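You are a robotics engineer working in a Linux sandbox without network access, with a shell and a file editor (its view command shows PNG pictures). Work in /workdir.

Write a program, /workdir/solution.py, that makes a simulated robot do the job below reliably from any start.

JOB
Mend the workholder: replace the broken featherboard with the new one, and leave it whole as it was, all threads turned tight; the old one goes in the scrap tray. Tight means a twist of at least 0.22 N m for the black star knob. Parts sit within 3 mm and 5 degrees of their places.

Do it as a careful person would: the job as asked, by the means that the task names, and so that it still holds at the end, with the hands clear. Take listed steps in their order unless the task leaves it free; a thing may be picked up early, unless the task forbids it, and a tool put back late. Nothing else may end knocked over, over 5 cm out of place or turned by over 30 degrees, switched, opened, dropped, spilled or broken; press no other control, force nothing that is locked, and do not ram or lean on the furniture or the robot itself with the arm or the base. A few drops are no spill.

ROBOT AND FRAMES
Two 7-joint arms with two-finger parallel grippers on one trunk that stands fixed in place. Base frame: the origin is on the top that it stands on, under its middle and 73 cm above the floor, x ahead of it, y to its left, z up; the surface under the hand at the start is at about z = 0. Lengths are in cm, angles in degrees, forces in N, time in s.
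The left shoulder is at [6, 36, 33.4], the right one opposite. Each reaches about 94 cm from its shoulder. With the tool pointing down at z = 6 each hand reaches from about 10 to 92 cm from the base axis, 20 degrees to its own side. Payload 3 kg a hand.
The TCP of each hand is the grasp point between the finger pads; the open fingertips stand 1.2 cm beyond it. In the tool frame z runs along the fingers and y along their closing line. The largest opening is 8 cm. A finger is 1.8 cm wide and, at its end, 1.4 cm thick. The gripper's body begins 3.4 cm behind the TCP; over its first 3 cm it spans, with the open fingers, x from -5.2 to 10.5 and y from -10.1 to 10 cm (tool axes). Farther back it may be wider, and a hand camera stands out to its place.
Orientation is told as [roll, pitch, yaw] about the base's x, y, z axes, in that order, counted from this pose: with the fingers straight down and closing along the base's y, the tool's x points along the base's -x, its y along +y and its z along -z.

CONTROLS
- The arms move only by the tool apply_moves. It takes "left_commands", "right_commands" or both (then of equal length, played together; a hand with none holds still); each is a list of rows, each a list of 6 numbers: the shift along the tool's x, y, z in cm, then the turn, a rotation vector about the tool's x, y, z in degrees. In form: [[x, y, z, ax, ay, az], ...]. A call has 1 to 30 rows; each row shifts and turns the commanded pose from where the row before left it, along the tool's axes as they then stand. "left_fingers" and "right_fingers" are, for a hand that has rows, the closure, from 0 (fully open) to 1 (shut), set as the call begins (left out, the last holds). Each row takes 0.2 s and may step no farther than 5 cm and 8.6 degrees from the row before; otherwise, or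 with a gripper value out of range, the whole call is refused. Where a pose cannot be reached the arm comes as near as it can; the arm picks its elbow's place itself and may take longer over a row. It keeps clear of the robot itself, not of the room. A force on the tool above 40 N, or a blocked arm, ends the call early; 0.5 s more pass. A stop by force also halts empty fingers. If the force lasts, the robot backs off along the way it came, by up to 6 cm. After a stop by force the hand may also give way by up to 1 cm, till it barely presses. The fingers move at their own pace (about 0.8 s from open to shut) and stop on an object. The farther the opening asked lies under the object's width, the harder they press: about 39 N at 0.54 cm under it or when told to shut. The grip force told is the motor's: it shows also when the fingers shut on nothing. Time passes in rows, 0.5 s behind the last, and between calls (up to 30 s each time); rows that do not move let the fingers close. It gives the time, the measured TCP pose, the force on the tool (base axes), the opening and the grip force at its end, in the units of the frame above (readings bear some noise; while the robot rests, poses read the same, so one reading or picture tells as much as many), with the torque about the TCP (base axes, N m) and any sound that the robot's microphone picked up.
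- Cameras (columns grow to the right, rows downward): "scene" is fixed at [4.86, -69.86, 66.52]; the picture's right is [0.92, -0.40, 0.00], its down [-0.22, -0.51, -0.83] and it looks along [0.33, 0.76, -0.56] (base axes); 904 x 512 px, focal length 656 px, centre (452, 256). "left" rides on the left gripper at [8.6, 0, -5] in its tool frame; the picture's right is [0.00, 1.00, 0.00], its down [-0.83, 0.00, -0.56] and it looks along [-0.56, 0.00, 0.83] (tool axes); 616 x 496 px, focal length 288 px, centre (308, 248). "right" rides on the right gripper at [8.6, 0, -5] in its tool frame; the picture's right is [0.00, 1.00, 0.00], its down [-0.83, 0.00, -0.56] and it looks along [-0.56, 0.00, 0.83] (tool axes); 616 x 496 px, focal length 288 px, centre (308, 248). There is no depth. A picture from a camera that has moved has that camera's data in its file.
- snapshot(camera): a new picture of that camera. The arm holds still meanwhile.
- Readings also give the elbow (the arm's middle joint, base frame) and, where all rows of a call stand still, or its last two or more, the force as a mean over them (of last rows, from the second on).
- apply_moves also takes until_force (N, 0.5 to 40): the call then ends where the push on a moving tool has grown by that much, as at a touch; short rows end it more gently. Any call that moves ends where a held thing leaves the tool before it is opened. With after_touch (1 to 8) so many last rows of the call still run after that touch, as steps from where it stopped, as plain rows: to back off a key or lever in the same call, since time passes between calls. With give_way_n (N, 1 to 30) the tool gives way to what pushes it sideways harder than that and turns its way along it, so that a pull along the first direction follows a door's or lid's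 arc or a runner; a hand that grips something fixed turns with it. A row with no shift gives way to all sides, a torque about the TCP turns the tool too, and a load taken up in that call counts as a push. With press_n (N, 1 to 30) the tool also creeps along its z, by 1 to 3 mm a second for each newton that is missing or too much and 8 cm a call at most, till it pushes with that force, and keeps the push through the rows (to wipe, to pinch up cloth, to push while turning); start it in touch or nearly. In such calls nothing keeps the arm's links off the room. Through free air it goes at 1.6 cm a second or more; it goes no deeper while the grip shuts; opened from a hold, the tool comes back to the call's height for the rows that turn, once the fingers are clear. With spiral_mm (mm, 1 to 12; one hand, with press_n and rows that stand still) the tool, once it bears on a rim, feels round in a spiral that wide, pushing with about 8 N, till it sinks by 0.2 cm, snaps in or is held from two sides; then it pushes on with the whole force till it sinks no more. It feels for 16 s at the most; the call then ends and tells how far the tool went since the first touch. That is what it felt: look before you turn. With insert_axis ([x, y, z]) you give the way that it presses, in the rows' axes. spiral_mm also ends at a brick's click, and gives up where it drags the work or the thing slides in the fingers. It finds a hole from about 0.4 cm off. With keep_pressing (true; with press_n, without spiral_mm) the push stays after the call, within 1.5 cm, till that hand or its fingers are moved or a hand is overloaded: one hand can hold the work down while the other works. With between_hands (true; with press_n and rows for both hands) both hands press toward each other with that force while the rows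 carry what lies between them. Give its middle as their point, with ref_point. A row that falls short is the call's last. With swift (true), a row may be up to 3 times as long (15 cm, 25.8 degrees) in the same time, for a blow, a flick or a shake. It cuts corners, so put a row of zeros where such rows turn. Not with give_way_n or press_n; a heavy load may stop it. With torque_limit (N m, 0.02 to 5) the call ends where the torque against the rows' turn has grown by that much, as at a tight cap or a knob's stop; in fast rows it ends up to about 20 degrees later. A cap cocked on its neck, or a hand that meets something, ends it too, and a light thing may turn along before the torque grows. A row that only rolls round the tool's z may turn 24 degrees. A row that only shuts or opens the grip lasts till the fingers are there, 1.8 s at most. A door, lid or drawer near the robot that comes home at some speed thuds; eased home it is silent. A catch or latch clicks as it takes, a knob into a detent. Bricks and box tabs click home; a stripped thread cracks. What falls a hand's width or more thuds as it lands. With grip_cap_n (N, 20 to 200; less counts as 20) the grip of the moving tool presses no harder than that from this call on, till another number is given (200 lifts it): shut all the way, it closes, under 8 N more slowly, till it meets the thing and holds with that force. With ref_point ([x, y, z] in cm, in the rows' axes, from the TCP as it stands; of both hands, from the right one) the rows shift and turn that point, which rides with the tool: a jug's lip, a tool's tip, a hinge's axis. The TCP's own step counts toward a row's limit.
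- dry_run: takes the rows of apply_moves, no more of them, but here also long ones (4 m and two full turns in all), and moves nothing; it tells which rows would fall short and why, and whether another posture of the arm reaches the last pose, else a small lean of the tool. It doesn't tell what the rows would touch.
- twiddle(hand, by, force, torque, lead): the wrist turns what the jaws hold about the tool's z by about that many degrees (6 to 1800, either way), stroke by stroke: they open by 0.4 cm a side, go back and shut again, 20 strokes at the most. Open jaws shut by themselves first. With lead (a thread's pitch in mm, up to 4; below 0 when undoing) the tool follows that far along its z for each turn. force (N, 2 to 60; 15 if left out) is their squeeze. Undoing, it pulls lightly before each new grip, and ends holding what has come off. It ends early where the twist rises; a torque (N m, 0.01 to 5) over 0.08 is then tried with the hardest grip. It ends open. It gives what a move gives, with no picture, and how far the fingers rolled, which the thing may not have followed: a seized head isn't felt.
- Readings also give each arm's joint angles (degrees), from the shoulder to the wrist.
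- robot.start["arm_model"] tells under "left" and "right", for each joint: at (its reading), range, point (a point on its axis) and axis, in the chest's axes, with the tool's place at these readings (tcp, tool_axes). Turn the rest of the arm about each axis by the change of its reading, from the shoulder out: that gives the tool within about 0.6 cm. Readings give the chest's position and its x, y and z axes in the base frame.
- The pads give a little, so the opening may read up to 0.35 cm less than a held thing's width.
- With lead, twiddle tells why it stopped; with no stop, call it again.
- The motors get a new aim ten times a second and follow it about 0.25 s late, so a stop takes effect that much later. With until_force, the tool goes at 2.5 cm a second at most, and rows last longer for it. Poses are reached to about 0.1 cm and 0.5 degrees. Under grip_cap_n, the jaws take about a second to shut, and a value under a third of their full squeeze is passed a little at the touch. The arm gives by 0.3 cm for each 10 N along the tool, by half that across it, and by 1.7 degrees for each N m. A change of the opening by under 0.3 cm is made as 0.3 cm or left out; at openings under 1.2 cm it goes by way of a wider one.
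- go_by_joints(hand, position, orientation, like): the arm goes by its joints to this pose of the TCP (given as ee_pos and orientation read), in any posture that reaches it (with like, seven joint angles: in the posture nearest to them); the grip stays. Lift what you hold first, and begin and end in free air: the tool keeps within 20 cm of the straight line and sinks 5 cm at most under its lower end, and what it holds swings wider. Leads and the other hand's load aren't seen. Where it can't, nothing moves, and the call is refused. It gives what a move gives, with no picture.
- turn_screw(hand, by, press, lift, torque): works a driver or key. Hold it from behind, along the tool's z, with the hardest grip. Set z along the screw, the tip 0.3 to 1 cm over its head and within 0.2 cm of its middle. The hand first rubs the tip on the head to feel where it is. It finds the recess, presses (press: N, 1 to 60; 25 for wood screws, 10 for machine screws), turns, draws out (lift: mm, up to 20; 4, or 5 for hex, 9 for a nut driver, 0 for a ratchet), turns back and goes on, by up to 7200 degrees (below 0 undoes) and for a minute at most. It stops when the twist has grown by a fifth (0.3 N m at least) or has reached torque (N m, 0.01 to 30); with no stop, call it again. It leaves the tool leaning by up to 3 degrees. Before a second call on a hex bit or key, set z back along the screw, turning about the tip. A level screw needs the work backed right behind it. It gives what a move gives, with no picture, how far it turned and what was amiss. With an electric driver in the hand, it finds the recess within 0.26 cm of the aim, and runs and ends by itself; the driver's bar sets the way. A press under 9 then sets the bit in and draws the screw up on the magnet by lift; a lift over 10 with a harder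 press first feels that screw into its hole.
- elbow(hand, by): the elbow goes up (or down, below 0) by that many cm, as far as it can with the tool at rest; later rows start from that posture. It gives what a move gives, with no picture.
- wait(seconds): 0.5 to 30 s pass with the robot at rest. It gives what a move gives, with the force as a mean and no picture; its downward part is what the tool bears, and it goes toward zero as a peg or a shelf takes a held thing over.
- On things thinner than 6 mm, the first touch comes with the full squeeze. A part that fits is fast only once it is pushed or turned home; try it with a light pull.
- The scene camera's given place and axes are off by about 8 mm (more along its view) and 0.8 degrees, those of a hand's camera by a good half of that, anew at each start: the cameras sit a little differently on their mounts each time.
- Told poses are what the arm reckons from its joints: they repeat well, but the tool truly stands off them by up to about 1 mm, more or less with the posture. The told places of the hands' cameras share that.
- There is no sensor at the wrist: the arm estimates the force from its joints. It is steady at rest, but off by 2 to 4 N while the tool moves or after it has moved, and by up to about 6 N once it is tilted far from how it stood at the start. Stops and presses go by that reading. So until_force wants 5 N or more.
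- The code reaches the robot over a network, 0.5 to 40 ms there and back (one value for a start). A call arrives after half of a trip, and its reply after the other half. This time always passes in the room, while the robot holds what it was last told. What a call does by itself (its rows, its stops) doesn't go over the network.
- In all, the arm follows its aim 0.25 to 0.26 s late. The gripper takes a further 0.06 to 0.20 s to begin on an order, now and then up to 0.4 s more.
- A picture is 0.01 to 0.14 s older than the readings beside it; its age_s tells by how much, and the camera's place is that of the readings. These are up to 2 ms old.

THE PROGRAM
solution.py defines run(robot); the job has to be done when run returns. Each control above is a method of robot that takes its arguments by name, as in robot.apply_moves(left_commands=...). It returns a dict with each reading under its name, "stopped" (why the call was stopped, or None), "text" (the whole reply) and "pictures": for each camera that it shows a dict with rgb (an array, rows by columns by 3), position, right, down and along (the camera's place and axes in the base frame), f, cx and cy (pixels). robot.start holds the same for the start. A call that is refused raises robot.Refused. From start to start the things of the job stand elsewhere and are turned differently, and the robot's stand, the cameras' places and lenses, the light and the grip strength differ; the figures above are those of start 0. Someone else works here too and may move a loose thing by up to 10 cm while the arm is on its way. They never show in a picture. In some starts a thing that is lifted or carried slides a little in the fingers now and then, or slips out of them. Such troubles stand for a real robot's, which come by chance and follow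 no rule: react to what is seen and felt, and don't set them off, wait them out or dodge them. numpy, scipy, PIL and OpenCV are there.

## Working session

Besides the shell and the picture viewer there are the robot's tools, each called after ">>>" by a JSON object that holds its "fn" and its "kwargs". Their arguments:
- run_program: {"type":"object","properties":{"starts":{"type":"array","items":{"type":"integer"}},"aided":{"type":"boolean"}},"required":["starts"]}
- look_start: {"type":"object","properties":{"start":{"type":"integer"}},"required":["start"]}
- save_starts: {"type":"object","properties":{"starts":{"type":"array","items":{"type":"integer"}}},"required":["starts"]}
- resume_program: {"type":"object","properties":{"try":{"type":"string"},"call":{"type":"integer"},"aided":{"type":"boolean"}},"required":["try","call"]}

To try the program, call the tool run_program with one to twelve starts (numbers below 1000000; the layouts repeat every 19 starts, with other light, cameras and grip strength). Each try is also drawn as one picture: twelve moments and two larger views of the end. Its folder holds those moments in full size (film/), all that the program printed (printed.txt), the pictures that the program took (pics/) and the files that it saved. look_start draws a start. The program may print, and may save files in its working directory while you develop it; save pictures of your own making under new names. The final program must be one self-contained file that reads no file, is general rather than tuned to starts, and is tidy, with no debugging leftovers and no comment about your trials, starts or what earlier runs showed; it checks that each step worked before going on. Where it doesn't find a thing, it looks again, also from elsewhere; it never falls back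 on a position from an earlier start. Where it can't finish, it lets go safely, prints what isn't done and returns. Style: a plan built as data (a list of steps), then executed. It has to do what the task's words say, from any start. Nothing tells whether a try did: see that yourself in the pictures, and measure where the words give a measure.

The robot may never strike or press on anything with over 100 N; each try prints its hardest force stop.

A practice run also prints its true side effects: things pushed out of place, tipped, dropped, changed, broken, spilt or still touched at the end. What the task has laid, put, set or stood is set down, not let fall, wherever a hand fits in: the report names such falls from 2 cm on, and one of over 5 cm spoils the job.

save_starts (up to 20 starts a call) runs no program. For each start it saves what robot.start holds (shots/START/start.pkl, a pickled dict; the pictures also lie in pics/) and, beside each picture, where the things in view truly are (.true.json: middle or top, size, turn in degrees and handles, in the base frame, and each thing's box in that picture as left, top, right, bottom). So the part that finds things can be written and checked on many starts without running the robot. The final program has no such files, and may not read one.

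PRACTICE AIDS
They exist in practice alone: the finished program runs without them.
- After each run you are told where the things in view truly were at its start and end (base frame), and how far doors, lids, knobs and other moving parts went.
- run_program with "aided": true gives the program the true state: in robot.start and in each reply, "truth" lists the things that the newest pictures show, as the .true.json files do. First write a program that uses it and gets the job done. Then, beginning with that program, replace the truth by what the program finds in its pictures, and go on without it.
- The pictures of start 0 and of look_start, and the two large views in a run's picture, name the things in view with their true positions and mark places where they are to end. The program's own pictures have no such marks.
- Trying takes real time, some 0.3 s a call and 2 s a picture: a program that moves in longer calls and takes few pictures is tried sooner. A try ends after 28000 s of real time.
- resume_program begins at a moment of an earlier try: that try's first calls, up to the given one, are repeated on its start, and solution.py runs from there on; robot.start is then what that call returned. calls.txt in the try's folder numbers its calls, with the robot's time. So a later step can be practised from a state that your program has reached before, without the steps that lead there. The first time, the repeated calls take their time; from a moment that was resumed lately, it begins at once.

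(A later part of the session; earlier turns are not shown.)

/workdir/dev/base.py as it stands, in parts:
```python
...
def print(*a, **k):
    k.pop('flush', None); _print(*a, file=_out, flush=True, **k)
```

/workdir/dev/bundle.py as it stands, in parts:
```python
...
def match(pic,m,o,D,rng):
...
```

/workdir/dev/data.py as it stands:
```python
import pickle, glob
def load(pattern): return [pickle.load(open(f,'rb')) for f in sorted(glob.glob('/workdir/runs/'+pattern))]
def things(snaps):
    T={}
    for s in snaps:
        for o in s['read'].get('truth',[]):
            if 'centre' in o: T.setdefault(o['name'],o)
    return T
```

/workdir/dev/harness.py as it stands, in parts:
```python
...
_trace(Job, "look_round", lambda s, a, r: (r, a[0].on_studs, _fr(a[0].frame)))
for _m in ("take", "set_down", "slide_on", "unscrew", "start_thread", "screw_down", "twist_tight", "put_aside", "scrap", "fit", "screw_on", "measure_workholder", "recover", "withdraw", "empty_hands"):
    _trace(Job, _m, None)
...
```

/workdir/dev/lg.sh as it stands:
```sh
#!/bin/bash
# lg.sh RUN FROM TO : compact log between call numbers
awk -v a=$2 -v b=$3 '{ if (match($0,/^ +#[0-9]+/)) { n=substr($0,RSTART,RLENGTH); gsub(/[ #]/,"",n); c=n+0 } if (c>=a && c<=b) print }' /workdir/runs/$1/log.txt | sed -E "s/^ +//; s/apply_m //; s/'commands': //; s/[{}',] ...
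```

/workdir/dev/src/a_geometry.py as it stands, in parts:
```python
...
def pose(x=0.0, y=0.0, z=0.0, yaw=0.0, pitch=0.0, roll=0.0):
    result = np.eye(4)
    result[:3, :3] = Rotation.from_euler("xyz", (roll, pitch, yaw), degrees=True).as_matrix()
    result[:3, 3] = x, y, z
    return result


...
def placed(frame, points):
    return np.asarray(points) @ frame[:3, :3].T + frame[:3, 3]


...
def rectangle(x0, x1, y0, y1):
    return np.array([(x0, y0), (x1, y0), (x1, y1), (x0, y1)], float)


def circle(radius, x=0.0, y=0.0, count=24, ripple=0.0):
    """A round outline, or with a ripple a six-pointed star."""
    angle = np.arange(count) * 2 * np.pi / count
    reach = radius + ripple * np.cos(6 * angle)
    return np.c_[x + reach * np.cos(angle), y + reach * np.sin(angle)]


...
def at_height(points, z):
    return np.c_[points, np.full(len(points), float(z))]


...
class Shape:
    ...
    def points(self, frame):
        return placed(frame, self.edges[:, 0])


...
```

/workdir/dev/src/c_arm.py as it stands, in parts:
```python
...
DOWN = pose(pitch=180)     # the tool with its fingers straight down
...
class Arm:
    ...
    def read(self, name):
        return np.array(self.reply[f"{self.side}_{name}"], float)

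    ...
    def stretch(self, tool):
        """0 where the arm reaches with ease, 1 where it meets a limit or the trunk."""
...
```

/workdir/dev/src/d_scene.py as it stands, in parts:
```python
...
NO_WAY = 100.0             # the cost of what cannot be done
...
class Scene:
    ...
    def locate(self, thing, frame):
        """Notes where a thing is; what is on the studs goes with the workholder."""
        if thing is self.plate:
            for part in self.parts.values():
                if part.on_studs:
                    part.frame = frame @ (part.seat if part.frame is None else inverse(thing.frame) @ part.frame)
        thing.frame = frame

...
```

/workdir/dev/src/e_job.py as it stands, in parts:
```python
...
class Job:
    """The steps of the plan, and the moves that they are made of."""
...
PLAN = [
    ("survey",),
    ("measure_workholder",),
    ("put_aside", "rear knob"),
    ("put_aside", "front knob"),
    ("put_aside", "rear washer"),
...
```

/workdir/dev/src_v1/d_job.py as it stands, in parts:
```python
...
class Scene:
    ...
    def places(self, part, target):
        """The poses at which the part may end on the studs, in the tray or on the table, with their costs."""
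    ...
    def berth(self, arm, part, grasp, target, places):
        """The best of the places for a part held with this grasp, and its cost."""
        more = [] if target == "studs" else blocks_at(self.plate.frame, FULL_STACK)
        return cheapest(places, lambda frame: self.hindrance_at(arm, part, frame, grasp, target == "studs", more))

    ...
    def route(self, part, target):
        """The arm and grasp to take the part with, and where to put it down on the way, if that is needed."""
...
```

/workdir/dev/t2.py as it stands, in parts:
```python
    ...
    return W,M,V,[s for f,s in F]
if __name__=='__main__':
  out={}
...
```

```bash
cd /workdir; W=210 dev/lg.sh 011_start1 127 168; echo ......; Q=1 W=260 dev/lg.sh 011_start1 207 226
```

```text
#127 l 1 fingers: 0.35 t258 [35.57 -3.53 10.31] [-0.3 -0.2 -8.8] F [2.1 0 1.7] w 5.25 
#128 l 11 t260.8 [35.4 -3.4 10.32] [-0.1 -0.1 110.4] F [1.1 1.5 -0.3] w 5.25 
#129 l 1 fingers: 1 t262.4 [35.47 -3.39 10.31] [-0.2 -0.2 110.9] F [2.4 4.2 1.2] Mz 0 w 3.75 
#130 l 11 t265.3 [35.6 -3.49 10.48] [-0.1 -0.4 -8.4] F [6.3 -1.1 -0.4] w 3.75 
#131 l 5 uf: 8 t266.8 [35.43 -3.4 11.07] [0.2 -0.2 -8.9] F [1.9 2.2 0] Mz 0 w 3.75 
#132 l 5 uf: 25 t268.4 [35.41 -3.48 13.57] [0.1 -0.2 -8.9] F [1.2 1.4 -0.3] w 3.75 
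#133 l 11 t271.8 [20.32 -10.57 13.52] [-0.3 -0.5 -89.4] F [1.1 0.9 -1.1] w 3.74 
#134 snap s010
T black star knob 20.3 -10.5 12.2 -89 1
search ([0.14 0.07 2.74] 0.3 179.6) 0.72
> look_in_hand left ([0.14 0.07 2.74] [0.6 -0.2 179.7] 0.4)
#135 l 1 t274.6 [20.36 -10.47 13.51] [-0.1 -0.5 -89.9] F [2.8 1.1 -0.3] w 3.73 
#136 l 5 t275.8 [20.33 -10.52 7.91] [-0.2 -0.3 -89.9] F [1.7 0.3 0] w 0.19 STOP r4 the held thing left the tool; the commanded pose is now the measured one
!! TROUBLE in set_down left table  : the front knob left the fingers
#137 l 1 fingers: 0.83 t276.8 [20.33 -10.52 7.91] [-0.1 -0.3 -89.9] F [1.8 0.3 1.2] w 1.4 
#138 l 3 t277.9 [20.28 -10.49 13.48] [-0.1 -0.4 -89.9] F [2.6 0.9 -0.6] w 1.4 
#139 l 16 t281.7 [24.32 -13.41 24.08] [0.1 0.2 142] F [4 0.3 0.1] w 1.4 
#140 snap s011
T black star knob 20.4 -10.3 1.4 -90 0
#141 l 13 t286.7 [22.64 -5.94 23.98] [0 0.1 -117.6] F [3 0.9 0.3] w 1.4 
#142 snap s012
#143 l 13 t292.2 [20.61 -8.87 24.02] [0.3 0.2 -17.8] F [2.3 0.4 -0.5] w 1.4 
#144 snap s013
search ([20.25 -10.21 -0.01] -89.9 2.0) 0.81
search ([35.37 -3.49 8.55] -96.1 0.0) 0.06
> look_round front knob  (True False ([20.33 -10.23 -0] -89.7 0.0))
> hunt front knob ([20.33 -10.23 -0] -89.7 0.0)
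> route front knob table ((left np.float64(0.0) ([-0 -0 2.2] 60 0.0)) None)
#145 l 3 t302.8 [20.33 -10.26 13.57] [0.1 0.2 -29.4] F [1.8 -0.5 -0.4] w 1.4 
#146 snap s014
search ([20.31 -10.26 -0] -89.9 0.0) 0.73
search ([20.24 -0.27 -0] 31.7 0.0) 0.87
> sight left front knob  (False ([20.24 -0.27 -0] 31.7 0.0))
> route front knob table ((left np.float64(0.4) ([0 -0 2.2] 120 0.0)) None)
#147 l 23 t310.9 [20.23 -0.25 13.53] [0.1 -0.2 151.3] F [1.9 1.9 1.5] w 1.4 
#148 snap s015
search ([20.28 -0.25 0] 31.9 0.0) 0.85
search ([20.28 -0.26 0] 32.2 0.0) 0.85
> sight left front knob  (np.True_ ([20.28 -0.25 0] 31.9 0.0))
#149 l 1 fingers: 0.33 t314 [20.23 -0.29 13.54] [0 -0.2 151.6] F [2.5 2.8 1.9] w 5.4 
#150 l 1 t314.7 [20.21 -0.29 13.54] [0 0.3 152.1] F [1.6 3 0.8] w 5.4 
#151 l 6 t316.4 [20.26 -0.28 4.66] [0 0.1 152.1] F [1.7 0.7 0.8] w 5.4 
#152 l 7 uf: 9 t318.4 [20.28 -0.28 2.22] [0 0.1 152.1] F [3 1.1 0.2] w 5.4 
#153 l 1 fingers: 1 t319.8 [20.27 -0.28 2.2] [0 0.1 152.1] F [3 1.2 0.2] w 3.73 
#154 l 10 t322.3 [20.31 -0.23 13.47] [0 0.1 152.1] F [3.4 2.6 0.2] w 3.73 
#155 l 8 t324.8 [20.46 -10.47 13.45] [0 0.1 -150.2] F [2.9 0.5 -0.1] w 3.73 
#156 snap s016
T black star knob 20.5 -10.4 12.6 90 0
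search ([0.13 0.08 2.26] -59.4 179.9) 0.74
> look_in_hand left ([0.13 0.08 2.26] [0.1 -0.1 -120.6] 0.1)
#157 l 1 t327.3 [20.3 -10.38 13.51] [0 0.1 -149.2] F [2.5 1.2 0] w 3.73 
#158 l 6 t329 [20.29 -10.38 5.76] [0 0.1 -149.2] F [3 0.8 1.8] w 3.73 
#159 l 6 uf: 9 t330.3 [20.37 -10.39 4.9] [0 0.1 -149.3] F [2.5 1.6 3.3] w 3.73 STOP r4 touch
!! TROUBLE in set_down left table  : the front knob did not come to rest where it should
#160 l 22 uf: 25 t335.2 [20.28 -10.39 13.5] [0 0.1 -149.2] F [1.5 0.6 0.8] w 3.73 
#161 l 4 t337.4 [22.76 -20.38 13.39] [-0.1 0.1 -149.3] F [3.9 2.2 0.4] w 3.73 
#162 snap s017
T black star knob 22.8 -20.3 12.6 91 0
T black star knob 20.4 -10.4 1.4 -90 0
search ([0.13 0.08 2.26] -59.1 179.9) 0.72
> look_in_hand left ([0.13 0.08 2.26] [0.1 -0.1 -120.9] 0.1)
#163 l 1 t339.9 [22.76 -20.35 13.54] [0 0.1 -149.3] F [2.4 1.9 -0.2] w 3.73 
#164 l 6 t341.7 [22.85 -20.38 5.78] [0 0.1 -149.2] F [2.9 0.3 0] w 3.73 
#165 l 6 uf: 9 t343.4 [22.8 -20.41 3.09] [-0.1 0.1 -149.3] F [2.3 2 1.2] w 3.73 
#166 l 9 uf: 6 t345.4 [22.87 -20.43 2.2] [0 0.1 -149.2] F [4.2 0.9 0.5] w 3.73 STOP r7 touch
#167 l 1 fingers: 0.38 t346.3 [22.79 -20.41 2.21] [0 0.1 -149.2] F [4.3 1.4 1.2] w 4.93 
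#168 l 5 t348.2 [22.79 -20.28 13.46] [0 0.2 -149.2] F [2.7 0.1 -0.3] w 4.93 
== attempt put_aside rear washer call 168
> route rear washer table ((left np.float64(0.0) ([-0 -0 1.35] 30 0.0)) None)
......
#207 l 1 fingers: 1 t438.7 [35.45 0.65 6.59] [-0.2 0.1 -90.1] F [0.7 1.5 0.1] Mz 0 w 5.37 q [-81 -25 138 142 42 26 -70] 
#208 l 14 uf: 25 t442 [35.4 0.63 13.41] [-0.2 0.1 -90.1] F [2 -0.1 -0.5] w 5.37 q [-67 -13 120 144 23 31 -56] 
#209 l 11 t445.7 [42.84 -30.42 13.34] [-0.2 0.2 -90.1] F [0.5 2 -0.2] w 5.37 q [-96 -59 142 67 36 66 -44] 
#210 snap s023
T orange fb 42.8 -34 12.7 -90 0
search ([-0.09 0.07 1.39] 180 179.8) 0.95
> look_in_hand left ([-0.09 0.07 1.39] [0.1 -0.2 0] 0.2)
#211 l 1 t449.6 [42.83 -30.35 13.41] [-0.2 0.2 -90.1] F [0 2.9 0.3] w 5.37 q [-95 -59 142 67 36 65 -44] 
#212 l 6 t451.3 [42.84 -30.31 4.87] [-0.2 0.2 -90.1] F [2.7 1.4 0.1] w 5.37 q [-96 -68 142 65 41 60 -46] 
#213 l 6 uf: 9 t453 [42.81 -30.27 2.13] [-0.2 0.2 -90.1] F [3.2 0.8 -1.9] w 5.37 q [-96 -71 142 63 42 59 -46] 
#214 l 9 uf: 6 t454.7 [42.77 -30.33 1.39] [-0.2 0.2 -90.1] F [2.4 0.6 -1] w 5.37 q [-96 -72 143 63 43 59 -46] STOP r6 touch
#215 l 1 fingers: 0.18 t455.6 [42.82 -30.33 1.38] [-0.1 0.2 -90.1] F [2.2 -0.1 0.8] Mz 0 w 6.57 q [-97 -72 143 63 43 59 -46] 
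#216 l 5 t457.2 [42.75 -30.24 13.5] [-0.1 0.2 -90.1] F [2.4 0.6 0.6] w 6.57 q [-93 -60 137 68 40 67 -46] 
== attempt put_aside spacer call 216
> route spacer table (None None)
!! TROUBLE in take spacer table : no way to take the spacer to the table
#217 l 5 t459.3 [42.72 -30.28 25.81] [-0.1 0.2 -90.1] F [2.8 1.8 1.3] w 6.57 q [-93 -53 134 62 36 78 -44] 
X [left hand out of reach approached as far as the arm can: row 4 (row 4: the arm would meet the other arm; short by 2.5 cm and 0 degrees)]
#218 l 19 t460.1 [43.31 -28.91 26.42] [-0.6 0.3 -88.7] F [4.1 1.5 -0.7] w 6.57 q [-92 -51 133 65 36 78 -44] 
X [left hand out of reach approached as far as the arm can: row 1 (row 1: the arm would meet the other arm; short by 2.3 cm and 2 degrees)]
!! TROUBLE in recover spacer : the left hand did not arrive
#219 l 2 t460.8 [43.33 -28.9 26.42] [-0.6 0.4 -88.6] F [4.4 1.3 -0.7] w 6.57 q [-92 -51 133 65 36 78 -44] 
X [left hand out of reach approached as far as the arm can: row 1 (row 1: the arm would meet the other arm; short by 2.8 cm and 0 degrees)]
#220 l 18 t461.6 [43.33 -28.9 26.42] [-0.6 0.4 -88.6] F [4.4 1.1 -0.6] w 6.57 q [-92 -51 133 65 36 78 -44] 
X [left hand out of reach approached as far as the arm can: row 1 (row 1: the arm would meet the other arm; short by 4 cm and 4 degrees)]
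!! TROUBLE in recover spacer : the left hand did not arrive
#221 l 2 t462.3 [43.33 -28.91 26.42] [-0.6 0.4 -88.6] F [4.5 1.3 -0.7] w 6.57 q [-92 -51 133 65 36 78 -44] 
X [left hand out of reach approached as far as the arm can: row 1 (row 1: the arm would meet the other arm; short by 2.8 cm and 0 degrees)]
#222 l 18 t463.1 [43.33 -28.91 26.42] [-0.6 0.4 -88.6] F [4.5 1.2 -0.6] w 6.57 q [-92 -51 133 65 36 78 -44] 
X [left hand out of reach approached as far as the arm can: row 1 (row 1: the arm would meet the other arm; short by 4 cm and 4 degrees)]
!! TROUBLE in recover spacer : the left hand did not arrive
#223 l 2 t463.8 [43.33 -28.91 26.42] [-0.6 0.4 -88.6] F [4.4 1.2 -0.6] w 6.57 q [-92 -51 133 65 36 78 -44] 
X [left hand out of reach approached as far as the arm can: row 1 (row 1: the arm would meet the other arm; short by 2.8 cm and 0 degrees)]
#224 l 18 t464.5 [43.33 -28.91 26.42] [-0.6 0.4 -88.6] F [4.4 1.1 -0.5] w 6.57 q [-92 -51 133 65 36 78 -44] 
X [left hand out of reach approached as far as the arm can: row 1 (row 1: the arm would meet the other arm; short by 4 cm and 4 degrees)]
!! TROUBLE in recover spacer : the left hand did not arrive
#225 l 2 t465.3 [43.33 -28.91 26.42] [-0.6 0.4 -88.6] F [4.4 1.2 -0.6] w 6.57 q [-92 -51 133 65 36 78 -44] 
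X [left hand out of reach approached as far as the arm can: row 1 (row 1: the arm would meet the other arm; short by 2.8 cm and 0 degrees)]
#226 l 18 t466 [43.33 -28.91 26.42] [-0.6 0.4 -88.6] F [4.3 1.2 -0.6] w 6.57 q [-92 -51 133 65 36 78 -44] 
X [left hand out of reach approached as far as the arm can: row 1 (row 1: the arm would meet the other arm; short by 4 cm and 4 degrees)]
!! TROUBLE in recover spacer : the left hand did not arrive
```

```bash
cd /workdir; Q=1 W=400 dev/lg.sh 011_start1 0 208 | grep -E "^#|^X|^==" | grep -v snap | awk '/^==|^X/ {print; next} /elbow/ {print; next} { if (match($0,/q \[[^]]*\]/)) { q=substr($0,RSTART+3,RLENGTH-4); split(q,a," "); if ((a[3]-p)^2>64) print; p=a[3] } }' | sed -E 's/ F \[[^]]*\]//; s/ w [0-9.]+//' | cut -c1-150
```

```text
== attempt survey call 0
== attempt measure_workholder call 6
#7 l 11 t27.1 [39.76 4.22 18.94] [0.1 0.2 -6] q [20 -1 24 144 1 38 37] 
#11 l 12 t38.3 [36.75 -4.63 18.93] [0.1 -0.1 -96.6] q [15 7 38 135 -7 40 -39] 
== attempt put_aside rear knob call 16
#17 l 20 t60.4 [35.51 4.65 13.45] [-0.2 -0.1 -30.2] Mz 0 q [23 2 23 151 -2 27 18] 
#24 l 9 t70.8 [35.46 4.68 9.57] [0 0.1 149.8] q [-7 15 49 149 -29 23 -143] 
#26 l 10 t75.2 [35.63 4.52 9.65] [0.2 0 7.4] q [30 9 15 150 -7 21 59] 
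#28 l 12 t79.7 [35.42 4.59 9.71] [-0.1 -0.3 127.3] q [-11 16 52 149 -31 25 -163] 
#30 l 10 t83.8 [35.65 4.51 9.78] [0 -0.3 6.6] q [30 9 15 150 -7 21 59] 
#32 l 11 t87.5 [35.39 4.6 9.78] [-0.2 0 125.2] q [-10 15 52 149 -31 24 -166] 
#34 l 11 t91.6 [35.66 4.52 9.84] [-0.2 -0.1 6.7] q [30 9 16 150 -7 21 58] 
#36 l 11 t95.7 [35.37 4.58 9.92] [-0.2 0.1 125.8] q [-10 15 52 149 -29 24 -166] 
#38 l 11 t99.6 [35.65 4.52 10.01] [-0.2 -0.1 7.6] Mz 0 q [30 9 16 150 -6 21 59] 
#40 l 12 t103.8 [35.37 4.59 9.99] [0.3 0 126.7] q [-12 15 54 149 -30 25 -165] 
#42 l 10 t108 [35.68 4.54 10.09] [0.1 -0.3 7.5] q [29 9 17 150 -8 22 60] 
#44 l 11 t112.2 [35.46 4.6 10.13] [0 0.1 126.8] q [-14 15 55 149 -31 25 -164] 
#46 l 10 t116.4 [35.65 4.54 10.21] [0 -0.2 6.4] q [27 8 18 150 -8 22 59] 
#48 l 12 t120.8 [35.46 4.63 10.2] [0 0.1 125.3] q [-15 16 57 149 -32 25 -165] 
#50 l 10 t124.9 [35.64 4.52 10.3] [-0.1 -0.1 5.5] q [26 8 20 150 -8 22 58] 
#54 l 11 t130.9 [35.47 4.6 10.17] [-0.1 -0.1 124.9] q [-17 17 58 149 -35 26 -164] 
#56 l 10 t134.4 [35.59 4.52 10.26] [-0.2 -0.1 3.9] q [24 8 21 150 -8 22 56] 
#60 l 11 t140.7 [35.42 4.62 10.27] [-0.1 -0.3 122.9] q [-19 18 60 148 -36 27 -165] 
#62 l 10 t144.1 [35.63 4.51 10.34] [-0.1 -0.1 3.2] q [23 8 22 150 -8 22 56] 
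#66 l 11 t150.2 [35.46 4.56 10.37] [0.2 0.2 122.3] q [-20 18 61 149 -37 27 -165] 
#68 l 10 t154.4 [35.54 4.55 10.51] [-0.2 -0.2 2.2] q [22 8 23 150 -9 22 55] 
#71 l 12 t160.8 [20.4 -0.48 13.66] [-0.2 -0.1 -89.7] q [34 -4 36 158 6 26 -26] 
#74 l 6 t165.4 [20.37 -0.47 5.82] [-0.2 -0.1 -91.1] q [39 14 24 155 -25 13 -5] 
#78 l 5 t171.9 [20.29 -0.43 13.42] [-0.3 -0.3 -91.2] q [30 -4 40 158 7 25 -28] 
== attempt put_aside front knob call 78
#79 l 8 t174.5 [35.4 -3.44 13.41] [-0.1 0.2 -30.3] q [26 12 27 139 -10 31 30] 
#86 l 9 t185.3 [35.5 -3.42 9.57] [0 0.1 149.4] q [-6 30 55 136 -46 35 -126] 
#88 l 9 t189.1 [35.62 -3.5 9.63] [0 0 -9.2] q [32 17 20 138 -13 26 53] 
#90 l 12 t193.4 [35.46 -3.41 9.65] [0 -0.1 109.6] q [-10 34 60 135 -50 38 -162] 
#92 l 10 t197.3 [35.62 -3.52 9.75] [-0.1 -0.2 -12.1] q [33 17 19 138 -12 26 50] 
#94 l 9 t201 [35.41 -3.43 9.76] [-0.1 0.2 166.8] Mz 0 q [-0 26 50 137 -39 32 -113] 
#96 l 8 t204.3 [35.67 -3.51 9.85] [-0.1 0.1 -5.5] q [35 17 17 138 -10 26 55] 
#98 l 12 t208.5 [35.42 -3.41 9.83] [0 0 113.9] q [-8 31 57 136 -47 36 -160] 
#100 l 10 t212.7 [35.63 -3.53 9.92] [-0.1 -0.2 -10.2] q [35 16 17 138 -11 26 51] 
#102 l 9 t216.6 [35.49 -3.43 9.97] [-0.1 0.2 169] q [2 24 48 137 -36 31 -112] 
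#104 l 8 t219.6 [35.59 -3.5 10.02] [-0.1 0.1 -3.1] q [37 16 15 138 -9 26 57] 
#106 l 12 t223.9 [35.43 -3.43 10.07] [-0.2 0.1 115.9] q [-7 29 56 136 -45 35 -160] 
#108 l 10 t228.1 [35.56 -3.49 10.09] [-0.1 -0.1 -9] q [36 16 16 139 -10 26 51] 
#110 l 11 t232.1 [35.45 -3.41 10.13] [-0.2 0 110.1] q [-7 29 57 136 -45 36 -165] 
#112 l 10 t235.6 [35.59 -3.5 10.21] [-0.3 -0.3 -8.8] Mz 0 q [36 16 16 139 -10 26 51] 
#116 l 11 t241.7 [35.48 -3.44 10.17] [-0.3 0.2 110] q [-7 29 56 136 -45 35 -165] 
#118 l 10 t245.1 [35.55 -3.5 10.27] [-0.2 0.1 -9.4] q [36 16 16 139 -9 26 50] 
#122 l 11 t250.6 [35.39 -3.43 10.19] [-0.2 -0.1 110.3] q [-7 29 56 136 -44 35 -165] 
#124 l 11 t254.7 [35.57 -3.53 10.31] [-0.3 -0.1 -8.8] q [36 16 16 139 -9 26 51] 
#128 l 11 t260.8 [35.4 -3.4 10.32] [-0.1 -0.1 110.4] q [-7 29 56 136 -44 35 -166] 
#130 l 11 t265.3 [35.6 -3.49 10.48] [-0.1 -0.4 -8.4] q [37 15 15 139 -10 26 52] 
#133 l 11 t271.8 [20.32 -10.57 13.52] [-0.3 -0.5 -89.4] q [38 12 34 140 -12 30 -8] 
#139 l 16 t281.7 [24.32 -13.41 24.08] [0.1 0.2 142] q [20 5 50 129 -5 48 -145] 
#143 l 13 t292.2 [20.61 -8.87 24.02] [0.3 0.2 -17.8] q [-2 -18 73 139 23 50 37] 
#145 l 3 t302.8 [20.33 -10.26 13.57] [0.1 0.2 -29.4] q [-44 -20 119 139 32 35 21] 
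#151 l 6 t316.4 [20.26 -0.28 4.66] [0 0.1 152.1] q [-68 -19 146 153 45 15 -172] 
#154 l 10 t322.3 [20.31 -0.23 13.47] [0 0.1 152.1] q [-46 9 110 158 -18 26 -126] 
#158 l 6 t329 [20.29 -10.38 5.76] [0 0.1 -149.2] q [-56 -32 134 136 49 30 -111] 
#160 l 22 uf: 25 t335.2 [20.28 -10.39 13.5] [0 0.1 -149.2] q [-42 -22 118 139 34 36 -100] 
#161 l 4 t337.4 [22.76 -20.38 13.39] [-0.1 0.1 -149.3] q [-70 -29 142 118 26 42 -93] 
== attempt put_aside rear washer call 168
#169 l 12 t360.5 [35.43 4.61 19.47] [0.1 -0.3 -59.8] q [-68 16 113 149 -24 40 4] 
#173 l 3 t365.6 [35.45 4.59 9.33] [-0.1 0.1 -60.1] q [-73 -18 126 148 36 25 -39] 
#176 l 12 uf: 25 t370.9 [35.47 4.66 13.51] [-0.1 0.1 -60.1] q [-58 -8 107 150 17 28 -26] 
#177 l 12 t374.6 [42.96 24.57 13.54] [-0.1 0.1 -60.2] q [-33 -6 53 158 11 26 -51] 
#180 l 6 t378.9 [42.86 24.56 4.81] [-0.1 0.1 -60.1] q [-22 17 30 155 -40 14 -14] 
#184 l 5 t384.9 [42.91 24.51 13.41] [-0.2 0 -60.2] q [-39 -7 59 158 14 26 -53] 
== attempt put_aside front washer call 184
#185 l 13 t401.1 [35.42 -3.48 19.44] [0.1 0.1 -75.1] q [-48 -13 102 137 20 42 -36] 
#188 l 2 t405.4 [35.48 -3.36 13.53] [0.1 0 -75] q [-64 -22 120 138 33 36 -45] 
#189 l 3 t406.5 [35.47 -3.35 9.36] [0.1 0 -75] q [-71 -28 129 136 42 33 -51] 
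#192 l 12 uf: 25 t411.9 [35.4 -3.39 13.43] [0.1 0 -75.1] q [-64 -22 120 138 33 36 -45] 
#196 l 6 t420.4 [12.84 -15.34 4.68] [0.1 -0.1 -74.5] q [-57 -34 144 130 43 29 -22] 
#200 l 5 t426.4 [12.79 -15.26 13.54] [0.1 -0.1 -74.5] q [-44 -22 129 133 29 36 -13] 
== attempt put_aside orange fb call 200
#201 l 8 t429.6 [35.47 0.65 13.55] [-0.3 -0.3 -90.1] q [-68 -13 120 144 22 31 -56] 
#205 l 4 t435.7 [35.44 0.59 8.6] [-0.1 0.1 -90.1] q [-78 -22 133 142 37 27 -66] 
#208 l 14 uf: 25 t442 [35.4 0.63 13.41] [-0.2 0.1 -90.1] q [-67 -13 120 144 23 31 -56] 
```

```bash
cd /workdir; W=170 dev/lg.sh 011_start4 143 199 | grep -v -E "fingers|snap"
```

```text
#144 l 12 uf: 25 t301.9 [28.34 6.43 13.43] [0.1 0 -134.8] F [0.1 -0.2 -1] w 2.71 
#145 l 4 t303.8 [35.39 13.43 13.48] [0.1 -0.3 -134.9] F [0.3 -0.6 -0.6] w 0 STOP r4 the held thing left the tool; the commanded pose is now the measured one
X [heard: thud]
#146 l 6 t305.6 [40.38 13.2 23.97] [-0.1 0.1 177.2] F [-0.2 -0.1 0.8] w 0 
T thick brass washer 39.6 8.3 0.4 -75 180
#148 l 13 t310.5 [34.73 18.38 23.97] [0.3 -0.2 -82.5] F [0.3 0.3 -0.5] w 0 
#150 l 13 t315.7 [30.61 11.86 23.95] [0.3 0.2 17.6] F [0.2 -0.8 0.9] w 0 
search ([39.58 8.23 -0.07] -95.8 4.9) 0.95
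search ([28.35 6.36 6.84] -135 0.0) 0.17
> look_round rear washer  (True False ([39.62 8.26 -0] -95.8 0.0))
> hunt rear washer ([39.62 8.26 -0] -95.8 0.0)
> route rear washer table ((left np.float64(0.0) ([-0 0 1.35] -60 0.0)) None)
#152 l 22 t334.8 [39.62 8.29 13.41] [-0.1 0 -155.9] F [1 0.4 0.5] w 0 
search ([39.64 8.2 -0] -95.8 0.0) 0.97
search ([39.63 8.2 0] 17.4 0.0) 0.98
> sight left rear washer  (np.True_ ([39.64 8.2 -0] -95.8 0.0))
#155 l 1 t338.7 [39.63 8.19 13.38] [-0.1 0.1 -155.7] F [0.7 0.3 0.5] w 4.44 
#156 l 8 t340.9 [39.65 8.19 2.75] [-0.1 0.1 -155.8] F [0.7 -0.1 1.1] w 4.44 
#157 l 4 uf: 9 t342.2 [39.68 8.15 1.33] [-0.1 0.1 -155.7] F [0.4 -1.1 1] w 4.44 
#159 l 11 t346 [39.63 8.28 13.5] [-0.1 0.1 -155.7] F [0.3 -0.2 -1.4] w 2.67 
#160 l 3 t348 [35.46 13.42 13.41] [0 -0.2 -135.1] F [1.2 -0.2 1.3] w 2.67 
T thick brass washer 35.4 13.4 12.5 -55 180
search ([-0.2 0.04 1.32] 120.4 179.9) 0.72
> look_in_hand left ([-0.2 0.04 1.32] [0 -0.1 59.6] 0.1)
#162 l 1 t350.6 [35.57 13.61 13.48] [0 -0.2 -134.8] F [0.7 -0.9 1.2] w 2.67 
#163 l 6 t352.3 [35.57 13.62 4.75] [0.1 0.1 -134.7] F [0.6 -0.3 0.6] w 2.67 
#164 l 6 uf: 9 t354.1 [35.57 13.63 2.1] [0.1 0.1 -134.7] F [-0.2 -0.2 1] w 2.67 
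#165 l 9 uf: 6 t355.7 [35.59 13.59 1.34] [0.1 0.1 -134.8] F [0.6 -0.8 1.3] w 2.67 STOP r6 touch
#167 l 5 t358.3 [35.55 13.55 13.5] [0.1 0.1 -134.7] F [0.2 -1.4 0.6] w 3.86 
== attempt put_aside front washer call 167
> route front washer table ((right np.float64(2.5) ([-0 0 1.35] -45 0.0)) None)
#168 l 5 t371.3 [35.55 13.67 32] [0.1 0.2 -134.7] F [-0.4 -0.2 1] w 3.86 
#169 l 18 t375.5 [41.94 38.34 55.95] [0 21.8 3.6] F [2.1 0.7 -0.2] w 3.86 
#170 r 13 t378.7 [22.45 8.31 19.05] [0 0.2 20.4] F [-0.5 0.5 -0.7] w 8 
T thick brass washer 35.6 13.5 0.4 -55 180
search ([26.05 3.94 -1.46] -135.1 0.1) 0.69
#172 r 5 t383.6 [27.32 -4.75 19.05] [0.2 -0.1 60.4] F [-1 0.8 0.7] w 8 
search ([25.91 4.03 -0.72] -135.5 0.8) 0.73
#174 r 7 t390.2 [22.33 2.94 18.98] [0 0.3 110.5] F [-0.8 -0.3 -0.1] w 8 
search ([24.77 4.25 -1.46] -135.3 0.8) 0.71
#176 r 12 t398.3 [18.78 6.97 19.06] [-0.1 0.1 -159.8] F [-1.3 0.5 0.6] Mz 0 w 8 
search ([24.45 2.87 -1.48] -135.4 0.8) 0.93
#178 r 4 t406.6 [23.5 -6.26 19] [-0.3 0.1 -159.8] F [-0.4 -0.2 0] w 8 
search ([25.23 3.04 -0.62] -135.1 1.2) 0.7
> calibrate right workholder (([25.27 3.43 0] -135 0.0) [-0.13 0.07 -1.72 0.07 -0.04 -0.42])
#180 r 8 t415.3 [22.47 0.64 19.48] [0.3 0 139.8] F [-0.6 0.7 0.8] w 8 
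search ([22.5 0.62 6.61] -135 0.0) 0.92
> sight right front washer  (np.True_ ([22.44 0.59 6.6] -135 0.0))
#183 r 6 t421 [22.48 0.64 13.43] [0 0 -179.5] F [0 0.6 0] w 4.51 
#184 r 3 t422.1 [22.43 0.62 9.41] [0.1 0 179.8] F [-0.5 0 1.2] w 4.51 
#185 r 4 uf: 9 t423.5 [22.47 0.6 7.91] [0.1 0 179.8] F [-0.3 -0.3 0.2] w 4.51 
#187 r 12 uf: 25 t427.5 [22.43 0.57 13.43] [0.1 0 179.8] F [-1.3 0.7 -0.6] w 2.71 
#188 r 8 t430.1 [22.85 22.15 13.46] [0.1 0 179.8] F [-0.5 0.1 -0.1] w 2.67 
T thick brass washer 23 22.2 12.5 -126 0
search ([0.27 -0.15 1.34] 135.1 179.9) 0.94
> look_in_hand right ([0.27 -0.15 1.34] [-0.1 0 44.9] 0.1)
#190 r 1 t433.5 [22.56 22.07 13.55] [0 0 179.8] F [0.6 0.3 -0.1] w 2.67 
#191 r 6 t435.2 [22.58 22.07 4.86] [0 0 179.8] F [-0.3 -0.1 -0.1] w 2.67 
#192 r 6 uf: 9 t436.9 [22.61 22.02 2.18] [0.1 0 179.8] F [-0.6 0.4 0.7] w 2.67 
#193 r 9 uf: 6 t438.9 [22.62 22.11 1.33] [0 0 179.8] F [-0.5 0.1 1.3] w 2.67 STOP r7 touch
#195 r 5 t441.3 [22.53 21.98 13.55] [0 0 179.8] F [-1.4 -0.3 0.8] w 3.86 
== attempt put_aside orange fb call 195
> route orange fb table (None None)
!! TROUBLE in take orange fb table : no way to take the orange fb to the table
#196 r 5 t443.9 [22.49 21.91 32.02] [0 0 179.8] F [-0.6 0.3 -0.3] w 3.86 
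#197 r 19 t448.3 [35.56 -15.86 55.93] [0 21.7 34.1] F [-1.3 0.3 0] w 3.86 
#198 l 27 t454.3 [27.19 -1.47 23.94] [-0.2 -0.1 150.7] F [0.2 0.8 0.9] w 3.86 
T thick brass washer 22.8 22.1 0.4 -126 0
```

```bash
cd /workdir; cat dev/lib.py; head -50 dev/t6.py; head -c 1500 layouts.txt; ls shots | tr '\n' ' '
```

```text
import glob
exec(''.join(open(f).read() for f in sorted(glob.glob('/workdir/dev/src/[ab]_*.py'))))
import sys; sys.path.insert(0,'/workdir/dev')
from data import *
np.set_printoptions(precision=2,suppress=True,linewidth=220)
NOM=np.eye(4); NOM[:3,:3]=np.c_[[0,1,0],[-.8284,0,-.5602],[-.5602,0,.8284]]; NOM[:3,3]=[8.6,0,-5]
def told(p):
    T=np.eye(4); T[:3,:3]=Rotation.from_matrix(np.c_[p['right'],p['down'],p['along']]).as_matrix(); T[:3,3]=p['position']; return T
def fingers(w): return [block(rectangle(-1.3,1.3,*sorted((s*w/2,s*14))),-4,1.4) for s in (-1,1)]
def mkview(s,mount=np.eye(4),extra=()):
    p=s['pic']; v=View(p,told(p)@mount); v.tool=told(p)@inverse(NOM); v.rgb=p['rgb']
    v.fing=blocks_at(v.tool,fingers(s['read'][s['hand']+'_grip_width'])) if s['hand']!='scene' else []
    return v.veil(v.fing+list(extra))
def draw(v,items,sc=1,gamma=1):
    im=cv2.resize((255*(v.rgb/255.)**gamma).astype('u1'),None,fx=sc,fy=sc,interpolation=cv2.INTER_CUBIC)
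    for shape,fr in items:
        pl,_,fa=v.project(fr[None],shape.edges); c,r,se=v.pixels(*pl[:,0])
        for a,b in np.c_[c,r][se&fa[0]]: cv2.circle(im,(int((a+.5)*sc),int((b+.5)*sc)),1 if sc>1 else 0,(0,255,255),-1)
    return im
def save(ims,cols,f='/workdir/m.png'):
    h=max(i.shape[0] for i in ims); w=max(i.shape[1] for i in ims)
    W=np.zeros((h*((len(ims)+cols-1)//cols),w*cols,3),'u1')
    for j,i in enumerate(ims): W[j//cols*h:j//cols*h+i.shape[0],j%cols*w:j%cols*w+i.shape[1]]=i
    cv2.imwrite(f,W[...,::-1])
def tpose(o):
    n=o['name']; T=pose(*o['centre'][:2],o['foot_top_z'][0],o['yaw'])
    if n.endswith('featherboard'): T=T@pose(-3.4)
    if 'tray' in n: T=T@pose(yaw=90)
    return T
def err(T,F,period=360): 
    d=step_between(T,F); return np.r_[d[:3],wrapped(heading(F[:,0])-heading(T[:,0]),period or 1e-9)]
import pickle
def snap(run,n):
    s=pickle.load(open(f'/workdir/runs/{run}/s{n:03d}.pkl','rb'))
    if s['pic']['rgb'].ndim<3: s['pic']['rgb']=cv2.imdecode(s['pic']['rgb'],1)
    return s
def sview(s,inhand=False):
    p=s['pic']; v=View(p,told(p)@s['mount']); v.tool=told(p)@inverse(s['lens']); v.rgb=p['rgb']
    v.own=blocks_at(v.tool,fingers(s['read'][s['hand']+'_grip_width'])); v.veil(v.own)
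    if inhand: v.camera=inverse(v.tool)@v.camera
    return v
exec(open('/workdir/dev/lib.py').read())
K={'broken':OLD_BOARD,'new':NEW_BOARD,'spacer':SPACER,'orange':ORANGE_BOARD,'washer':WASHER,'knob':KNOB}
kind=lambda n:[k for w,k in K.items() if w in n][0]
TRUE={'010_start1':pose(35.5,.5,0,-90),'010_start7':pose(35.5,40.5,0,-90)}
studs=Shape()
for x in STUDS: studs.line(circle(.33,x,count=12),STUD_TOP)
for run in TRUE:
  for f in sorted(glob.glob(f'/workdir/runs/{run}/s*.pkl')):
    n=int(f[-7:-4]); s=snap(run,n)
    if not s['held'] or n<28: continue
    name,g=s['held']; k=kind(name); v=sview(s); P=s['frames']['workholder'][0]
    if np.hypot(*(v.tool[:2,3]-P[:2,3]))>7: continue
    t=[o for o in s['read']['truth'] if name.split()[-1 if name.split()[0] in('front','rear') else 0] in o['name'] and o['centre'][2]>11]
    if not t or t[0]['tilt']>1: continue
    T=tpose(t[0]); vh=sview(s,True)
    if k is KNOB: g=inverse(v.tool)@T
    steps=grid=np.array(list(itertools.product(np.arange(-.5,.6,.25),[0],np.arange(-.5,1.3,.25),[0],[0],[0])),float)
    tilt=0 if k in(KNOB,WASHER) else 1
    g,sc=search([vh],k,nudged(np.tile(g,(len(steps),1,1)),steps),(.15,.05,.15,0,0,.5),(.5,.1,.5,tilt,2*tilt,1),coloured=False)
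    E=v.tool@g
    seated={m:F for m,(F,se) in s['frames'].items() if se}
    bl=[b for m,F in seated.items() for b in blocks_at(F,kind(m).shape.blocks)]
    v.veil(v.own+blocks_at(E,k.shape.blocks)+bl)
    A=Shape().add(PLATE.shape,pose()); B=Shape().add(PLATE.shape,pose())
    for m,F in seated.items():
        if kind(m) not in (KNOB,WASHER): B.add(kind(m).shape,inverse(P)@F)
    C=Shape().add(B,pose()).add(studs,pose())
    true=(T[:2,3]-TRUE[run][:2,3]); out=[]
    for sh in (None,A,B,C):
        F=P if sh is None else refine([v],sh,P,(.3,.3,0,0,0,.5),(4,3,2,2))[0]
        at=placed(inverse(P),E[:3,3])*(1,0,0)
        out.append((E[:2,3]-placed(F,at)[:2])-(T[:2,3]-placed(TRUE[run],at)[:2]))
    print(run[-1],n,s['hand'][0],name[:12].ljust(12),round(sc,2),*out)
0 [54.42, 27.15, 34.36] [64.26, -24.99, 33.98] [0.0, 0.0, 0.0] [0.0, 0.0, 0.1] [  4.86 -69.86  66.52] 656.5 287.5 287.5 [-0.01, 0.0, 33.42]
     new featherboard [20.1, -15.5, 0.7] [19.8, 5.4, 1.4] 40.0 True
     walnut spacer [40.5, 5.5, 4.2] [12.0, 4.0, 2.0] -90.0 True
     orange featherboard [40.5, 2.1, 5.9] [19.8, 5.4, 1.4] -90.0 True
     thick brass washer [40.5, 9.5, 7.0] [2.8, 2.8, 0.8] -90.0 True
     thick brass washer [40.5, 1.5, 7.0] [2.8, 2.8, 0.8] -90.0 True
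     black star knob [40.5, 9.5, 8.7] [4.3, 3.8, 2.7] -90.0 True
     black star knob [40.5, 1.5, 8.7] [4.3, 3.8, 2.7] -90.0 True
     broken featherboard [40.5, 2.1, 2.5] [19.8, 5.4, 1.4] -90.0 True
     scrap tray [48.2, 34.5, 1.5] [11.0, 24.0, 3.0] -74.0 True
     featherboard leaflet [66.5, 2.3, 13.3] [42.0, 19.3, 26.5] -92.0 True
1 [56.83, 18.99, 32.42] [52.28, -26.72, 33.14] [0.0, 0.0, 0.0] [0.0, 0.0, 0.0] [  -6.25 -104.9    81.99] 703.4 287.5 287.5 [0.01, 0.01, 33.39]
     new featherboard [31.0, -30.3, 0.7] [19.8, 5.4, 1.4] -103.0 True
     walnut spacer [35.5, 0.5, 4.2] [12.0, 4.0, 2.0] -90.0 True
     orange featherboard [35.5, -2.9, 5.9] [19.8, 5.4, 1.4] -90.0 True
     thick brass washer [35.5, 4.5, 7.0] [2.8, 2.8, 0.8] -90.0 True
     thick brass washer [35.5, -3.5, 7.0] [2.8, 2.8, 0.8] -90.0 True
     black star knob [35.5, 4.5, 8.7] [4.3, 3.8, 2.7] -90.0 True
     black star knob [35.5, -3.5, 8.7] [4.3, 3.8, 2.7] -90.0 True
     broken featherboard [35.5, -2.9, 2.5] [19.8, 5.4, 1.4] -90.0 Tru0 1 10 11 12 13 14 15 16 17 18 2 3 4 5 6 7 8 9 
```

```bash
cd /workdir; cat dev/data.py | head -40; ls shots/0 shots/0/pics; python3 - <<'E'
import json,glob
print(open(glob.glob('/workdir/shots/0/**/*scene.true.json',recursive=True)[0]).read()[:900])
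E
```

```text
import pickle, glob
def load(pattern): return [pickle.load(open(f,'rb')) for f in sorted(glob.glob('/workdir/runs/'+pattern))]
def things(snaps):
    T={}
    for s in snaps:
        for o in s['read'].get('truth',[]):
            if 'centre' in o: T.setdefault(o['name'],o)
    return T
shots/0:
pics
start.pkl

shots/0/pics:
000_left.json
000_left.png
000_left.true.json
000_right.json
000_right.png
000_right.true.json
000_scene.json
000_scene.png
000_scene.true.json
{"time_s": 0.0, "things": [{"name": "new featherboard", "centre": [20.1, -15.5, 0.7], "size": [19.8, 5.4, 1.4], "yaw": 40.0, "tilt": 0, "foot_top_z": [0.0, 1.4], "box": [379, 394, 443, 495]}, {"name": "walnut spacer", "centre": [40.5, 5.5, 4.2], "size": [12.0, 4.0, 2.0], "yaw": -90.0, "tilt": 0, "foot_top_z": [3.2, 5.2], "box": [449, 287, 481, 332]}, {"name": "orange featherboard", "centre": [40.5, 2.1, 5.9], "size": [19.8, 5.4, 1.4], "yaw": -90.0, "tilt": 0, "foot_top_z": [5.2, 6.6], "box": [444, 267, 532, 344]}, {"name": "thick brass washer", "centre": [40.5, 9.5, 7.0], "size": [2.8, 2.8, 0.8], "yaw": -90.0, "tilt": 0, "foot_top_z": [6.6, 7.4], "box": [456, 269, 474, 281]}, {"name": "thick brass washer", "centre": [40.5, 1.5, 7.0], "size": [2.8, 2.8, 0.8], "yaw": -90.0, "tilt": 0, "foot_top_z": [6.6, 7.4], "box": [477, 298, 496, 310]}, {"name": "black star knob", "centre": [40.5, 9.5, 
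```

```bash
cd /workdir; cat > dev/plansim.py <<'E'
import glob,sys,pickle,re,time,ast
exec(''.join(open(f).read() for f in sorted(glob.glob('/workdir/dev/src/[a-e]_*.py'))))
np.set_printoptions(precision=1,suppress=True,linewidth=220)
L={}
for l in open('/workdir/layouts.txt'):
    if l[0]!=' ': cur=L.setdefault(int(l.split()[0]),{})
    else:
        m=re.match(r'\s+(.*?) (\[.*?\]) (\[.*?\]) (\S+)',l); cur[m[1]]=(ast.literal_eval(m[2]),float(m[4]))
class Fake:
    Refused=RuntimeError
    def __init__(s,n): s.start=pickle.load(open(f'/workdir/shots/{n}/start.pkl','rb'))
def setup(n):
    j=Job(Fake(n)); sc=j.scene; t=L[n]
    f=lambda k:pose(*t[k][0][:2],0,t[k][1])
    sc.locate(sc.plate,f('walnut spacer')); sc.leaflet.frame=f('featherboard leaflet'); sc.tray.frame=f('scrap tray')@pose(yaw=90)
    sc.parts['new featherboard'].frame=f('new featherboard')@pose(-3.4)
    return j
def drawmap(sc,marks=()):
    im=np.full((330,260,3),255,'u1'); P=lambda p:(np.c_[(p[:,0]+15)*2.4,(80-p[:,1])*2.4]).astype('i4')
    for t in [sc.plate,sc.leaflet,sc.tray,*sc.parts.values()]:
        if t.frame is None or t.on_studs: continue
        pts=t.kind.shape.points(t.frame) if t is not sc.leaflet else placed(t.frame,at_height(rectangle(-21,21,-9.6,9.6),0))
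        col={'o':(0,140,255),'n':(0,200,200),'s':(0,0,160),'w':(0,120,0)}.get(t.name[0],(0,0,0))
        cv2.polylines(im,[cv2.convexHull(P(pts))],True,col)
    for c,r in (((0,0),7),((6,36),9),((6,-36),9)): cv2.polylines(im,[P(circle(r,*c))],True,(128,128,128))
    cv2.polylines(im,[P(placed(sc.plate.frame,at_height(rectangle(-58,80,-46,39),0)))],True,(255,0,0))
    return im
def sim(n):
    j=setup(n); sc=j.scene; out=[]; t0=time.process_time(); im=None
    holds=[sc.holds(p,p.frame,True) for p in sc.parts.values() if p.on_studs]
    costs=[sum(min([h.cost for h in s if h.arm is a],default=NO_WAY) for s in holds) for a in j.arms]
    a=j.arms[int(np.argmin(costs))]; a.calibrated=True; sc.measurer=a
    if hasattr(sc,'plan_parking'): sc.plan_parking()
    for step in PLAN:
        if step[0] not in('put_aside','scrap','fit','screw_on'): continue
        if step[0]=='scrap': im=drawmap(sc)
        p=sc.parts[step[1]]; target={'put_aside':'table','scrap':'tray'}.get(step[0],'studs')
        for _ in range(4):
            hold,stop=sc.route(p,target)
            if hold is None: out.append(f'{p.name[:8]}:FAIL'); print(n,*out); return drawmap(sc)
            hold.arm.calibrated=True
            if p.on_studs or target=='studs' and not stop: sc.measurer=hold.arm
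            p.on_studs=False; hold.arm.part=p
            c,pl=sc.berth(hold.arm,p,hold.grasp,'table' if stop else target,stop or sc.places(p,target)); hold.arm.part=None
            p.frame=pl; out.append(f"{''.join(w[0] for w in p.name.split())}:{hold.arm.side[0].upper()}{hold.cost:.0f}+{c:.0f}{'>' if stop else ''}")
            if not stop: p.on_studs=target=='studs'; break
    print(n,*out,'cpu %.0f'%(time.process_time()-t0),flush=True); return im
if __name__=='__main__':
    ns=[int(a) for a in sys.argv[1:]] or range(19)
    ims=[]
    for n in ns:
        im=sim(n); cv2.putText(im,str(n),(5,20),0,.7,(0,0,0)); ims.append(im)
    while len(ims)%7 and len(ims)>7: ims.append(ims[0]*0+255)
    cv2.imwrite('/workdir/m.png',np.vstack([np.hstack(ims[i:i+7]) for i in range(0,len(ims),7)]))
E
export OMP_NUM_THREADS=1 OPENBLAS_NUM_THREADS=1; time python3 dev/plansim.py
```

```text
0 rk:L0+1 fk:L0+1 rw:L0+1 fw:L0+1 of:L0+2 s:L0+2 bf:L0+2 new feat:FAIL
1 rk:L0+1 fk:L0+1 rw:L0+1 fw:L0+2 of:L0+6 s:L0+4 bf:L0+5 nf:L0+0 s:L0+0 of:L1+0 fw:L1+0 rw:L0+0 fk:L0+0 rk:L0+0 cpu 37
2 rk:R0+1 fk:R0+2 rw:R0+2 fw:R0+3 orange f:FAILTraceback (most recent call last):
  File "/workdir/dev/plansim.py", line 52, in <module>
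    im=sim(n); cv2.putText(im,str(n),(5,20),0,.7,(0,0,0)); ims.append(im)
  File "/workdir/dev/plansim.py", line 29, in sim
    j=setup(n); sc=j.scene; out=[]; t0=time.process_time(); im=None
  File "/workdir/dev/plansim.py", line 15, in setup
    sc.locate(sc.plate,f('walnut spacer')); sc.leaflet.frame=f('featherboard leaflet'); sc.tray.frame=f('scrap tray')@pose(yaw=90)
                                                                                                      ~^^^^^^^^^^^^^^
  File "/workdir/dev/plansim.py", line 14, in <lambda>
    f=lambda k:pose(*t[k][0][:2],0,t[k][1])
                     ~^^^
KeyError: 'scrap tray'

real	2m32.381s
user	2m19.592s
sys	0m5.355s
```

```bash
cd /workdir; cat > dev/mklay.py <<'E'
import json,glob,pickle,re
L={n:{} for n in range(19)}
for n in range(19):
    for f in glob.glob(f'/workdir/shots/{n}/pics/*.true.json'):
        for o in json.load(open(f))['things']:
            if 'centre' in o: L[n].setdefault(o['name'],(o['centre'],o['yaw']))
for d in sorted(glob.glob('/workdir/runs/*_start*')):
    n=int(d.split('start')[1])%19
    if all(k in L[n] for k in('scrap tray','new featherboard','featherboard leaflet','walnut spacer')): continue
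    for f in sorted(glob.glob(d+'/*.pkl'))[:8]:
        s=pickle.load(open(f,'rb'))
        if isinstance(s,dict):
          for o in s.get('read',{}).get('truth',[]):
            if 'centre' in o: L[n].setdefault(o['name'],(o['centre'],o['yaw']))
for n in L: print(n,[(L[n][k][0][:2],L[n][k][1]) if k in L[n] else None for k in('walnut spacer','new featherboard','scrap tray','featherboard leaflet')])
pickle.dump(L,open('/workdir/dev/lay.pkl','wb'))
E
python3 dev/mklay.py
```

```text
0 [([40.5, 5.5], -90.0), ([20.1, -15.5], 40.0), ([48.2, 34.5], -74.0), ([66.5, 2.3], -92.0)]
1 [([35.5, 0.5], -90.0), ([31.0, -30.3], -103.0), ([25.2, 18.2], -75.0), ([55.6, -3.5], -82.0)]
2 [([35.5, 25.5], -90.0), ([29.2, -1.4], 121.0), ([36.4, 50.4], -90.0), ([57.9, 18.5], -102.0)]
3 [([40.5, -4.5], -90.0), ([41.0, -37.4], -111.0), ([34.1, 23.5], -70.0), ([64.6, 4.1], -93.0)]
4 [([25.5, 3.5], -135.0), ([11.6, 14.8], 51.0), ([42.4, 27.6], -165.0), ([44.9, -12.9], -135.0)]
5 [([40.5, 20.5], -90.0), ([41.5, -14.9], -60.0), ([35.3, 40.2], -68.0), ([64.0, 26.2], -90.0)]
6 [([40.5, 10.5], -90.0), ([38.8, -21.7], -75.0), ([53.1, 32.4], -95.0), ([63.6, 1.5], -94.0)]
7 [([35.5, 40.5], -90.0), ([20.7, 11.5], 50.0), ([21.7, 65.9], -56.0), ([59.2, 44.4], -91.0)]
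8 [([40.5, -4.5], -90.0), ([34.2, -27.4], 164.0), ([26.7, 17.8], -87.0), ([60.6, -8.4], -77.0)]
9 [([32.5, 10.6], -135.0), ([19.6, -15.2], 140.0), ([52.6, 34.3], -138.0), ([51.9, -6.4], -133.0)]
10 [([40.5, -4.5], -90.0), ([43.5, -35.0], -158.0), ([40.4, 17.8], -108.0), ([68.1, -3.4], -90.0)]
11 [([53.7, 31.8], -135.0), ([27.7, 33.6], 159.0), ([71.9, 56.3], -124.0), ([62.4, 13.4], -138.0)]
12 [([40.5, -4.5], -90.0), ([26.6, -11.0], 81.0), ([37.1, 18.2], -88.0), ([65.7, -19.2], -87.0)]
13 [([40.5, 45.5], -90.0), ([20.2, 20.1], 46.0), ([28.7, 73.4], -78.0), ([60.0, 40.4], -95.0)]
14 [([40.5, 5.5], -90.0), ([24.4, -13.5], -65.0), ([40.0, 35.0], -91.0), ([66.6, 7.5], -88.0)]
15 [([40.5, 25.5], -90.0), ([37.3, -0.7], 31.0), ([30.1, 55.0], -114.0), ([65.1, 11.3], -90.0)]
16 [([40.5, -4.5], -90.0), ([28.1, -30.0], 81.0), None, ([60.7, -9.8], -84.0)]
17 [([40.5, 5.5], -90.0), ([27.3, -31.2], -34.0), ([39.5, 32.1], -90.0), ([59.7, 3.3], -92.0)]
18 [([40.5, -4.5], -90.0), ([26.8, -18.3], -71.0), ([33.6, 19.5], -114.0), ([63.7, -8.2], -91.0)]
```

```bash
cd /workdir; python3 - <<'E'
import re
s=open('dev/plansim.py').read()
a=s.index("L={}"); b=s.index("class Fake")
s=s[:a]+"L=pickle.load(open('/workdir/dev/lay.pkl','rb')); L[16]['scrap tray']=([27,18,0],-90)\n"+s[b:]
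open('dev/plansim.py','w').write(s)
E
cat > dev/t7.py <<'E'
exec(open('/workdir/dev/plansim.py').read().split("if __name__")[0])
ims=[]
for n in range(19):
    j=setup(n); im=drawmap(j.scene); cv2.putText(im,str(n),(5,20),0,.7,(0,0,0))
    # reach map
    for x in range(-10,92,3):
      for y in range(-55,80,3):
        s=[max(a.stretch(pose(x,y,z)@DOWN) for z in(1.5,13.5)) for a in j.arms]
        p=(int((x+15)*2.4),int((80-y)*2.4))
        if s[0]<.5: cv2.circle(im,p,0,(0,0,255),-1)
        if s[1]<.5: cv2.circle(im,(p[0]+2,p[1]),0,(0,160,0),-1)
    ims.append(im)
ims+=[ims[0]*0+255]*2
cv2.imwrite('/workdir/m.png',np.vstack([np.hstack(ims[i:i+7]) for i in range(0,len(ims),7)]))
E
export OMP_NUM_THREADS=1 OPENBLAS_NUM_THREADS=1; time python3 dev/t7.py
```

```text
real	0m24.467s
user	0m24.046s
sys	0m0.225s
```

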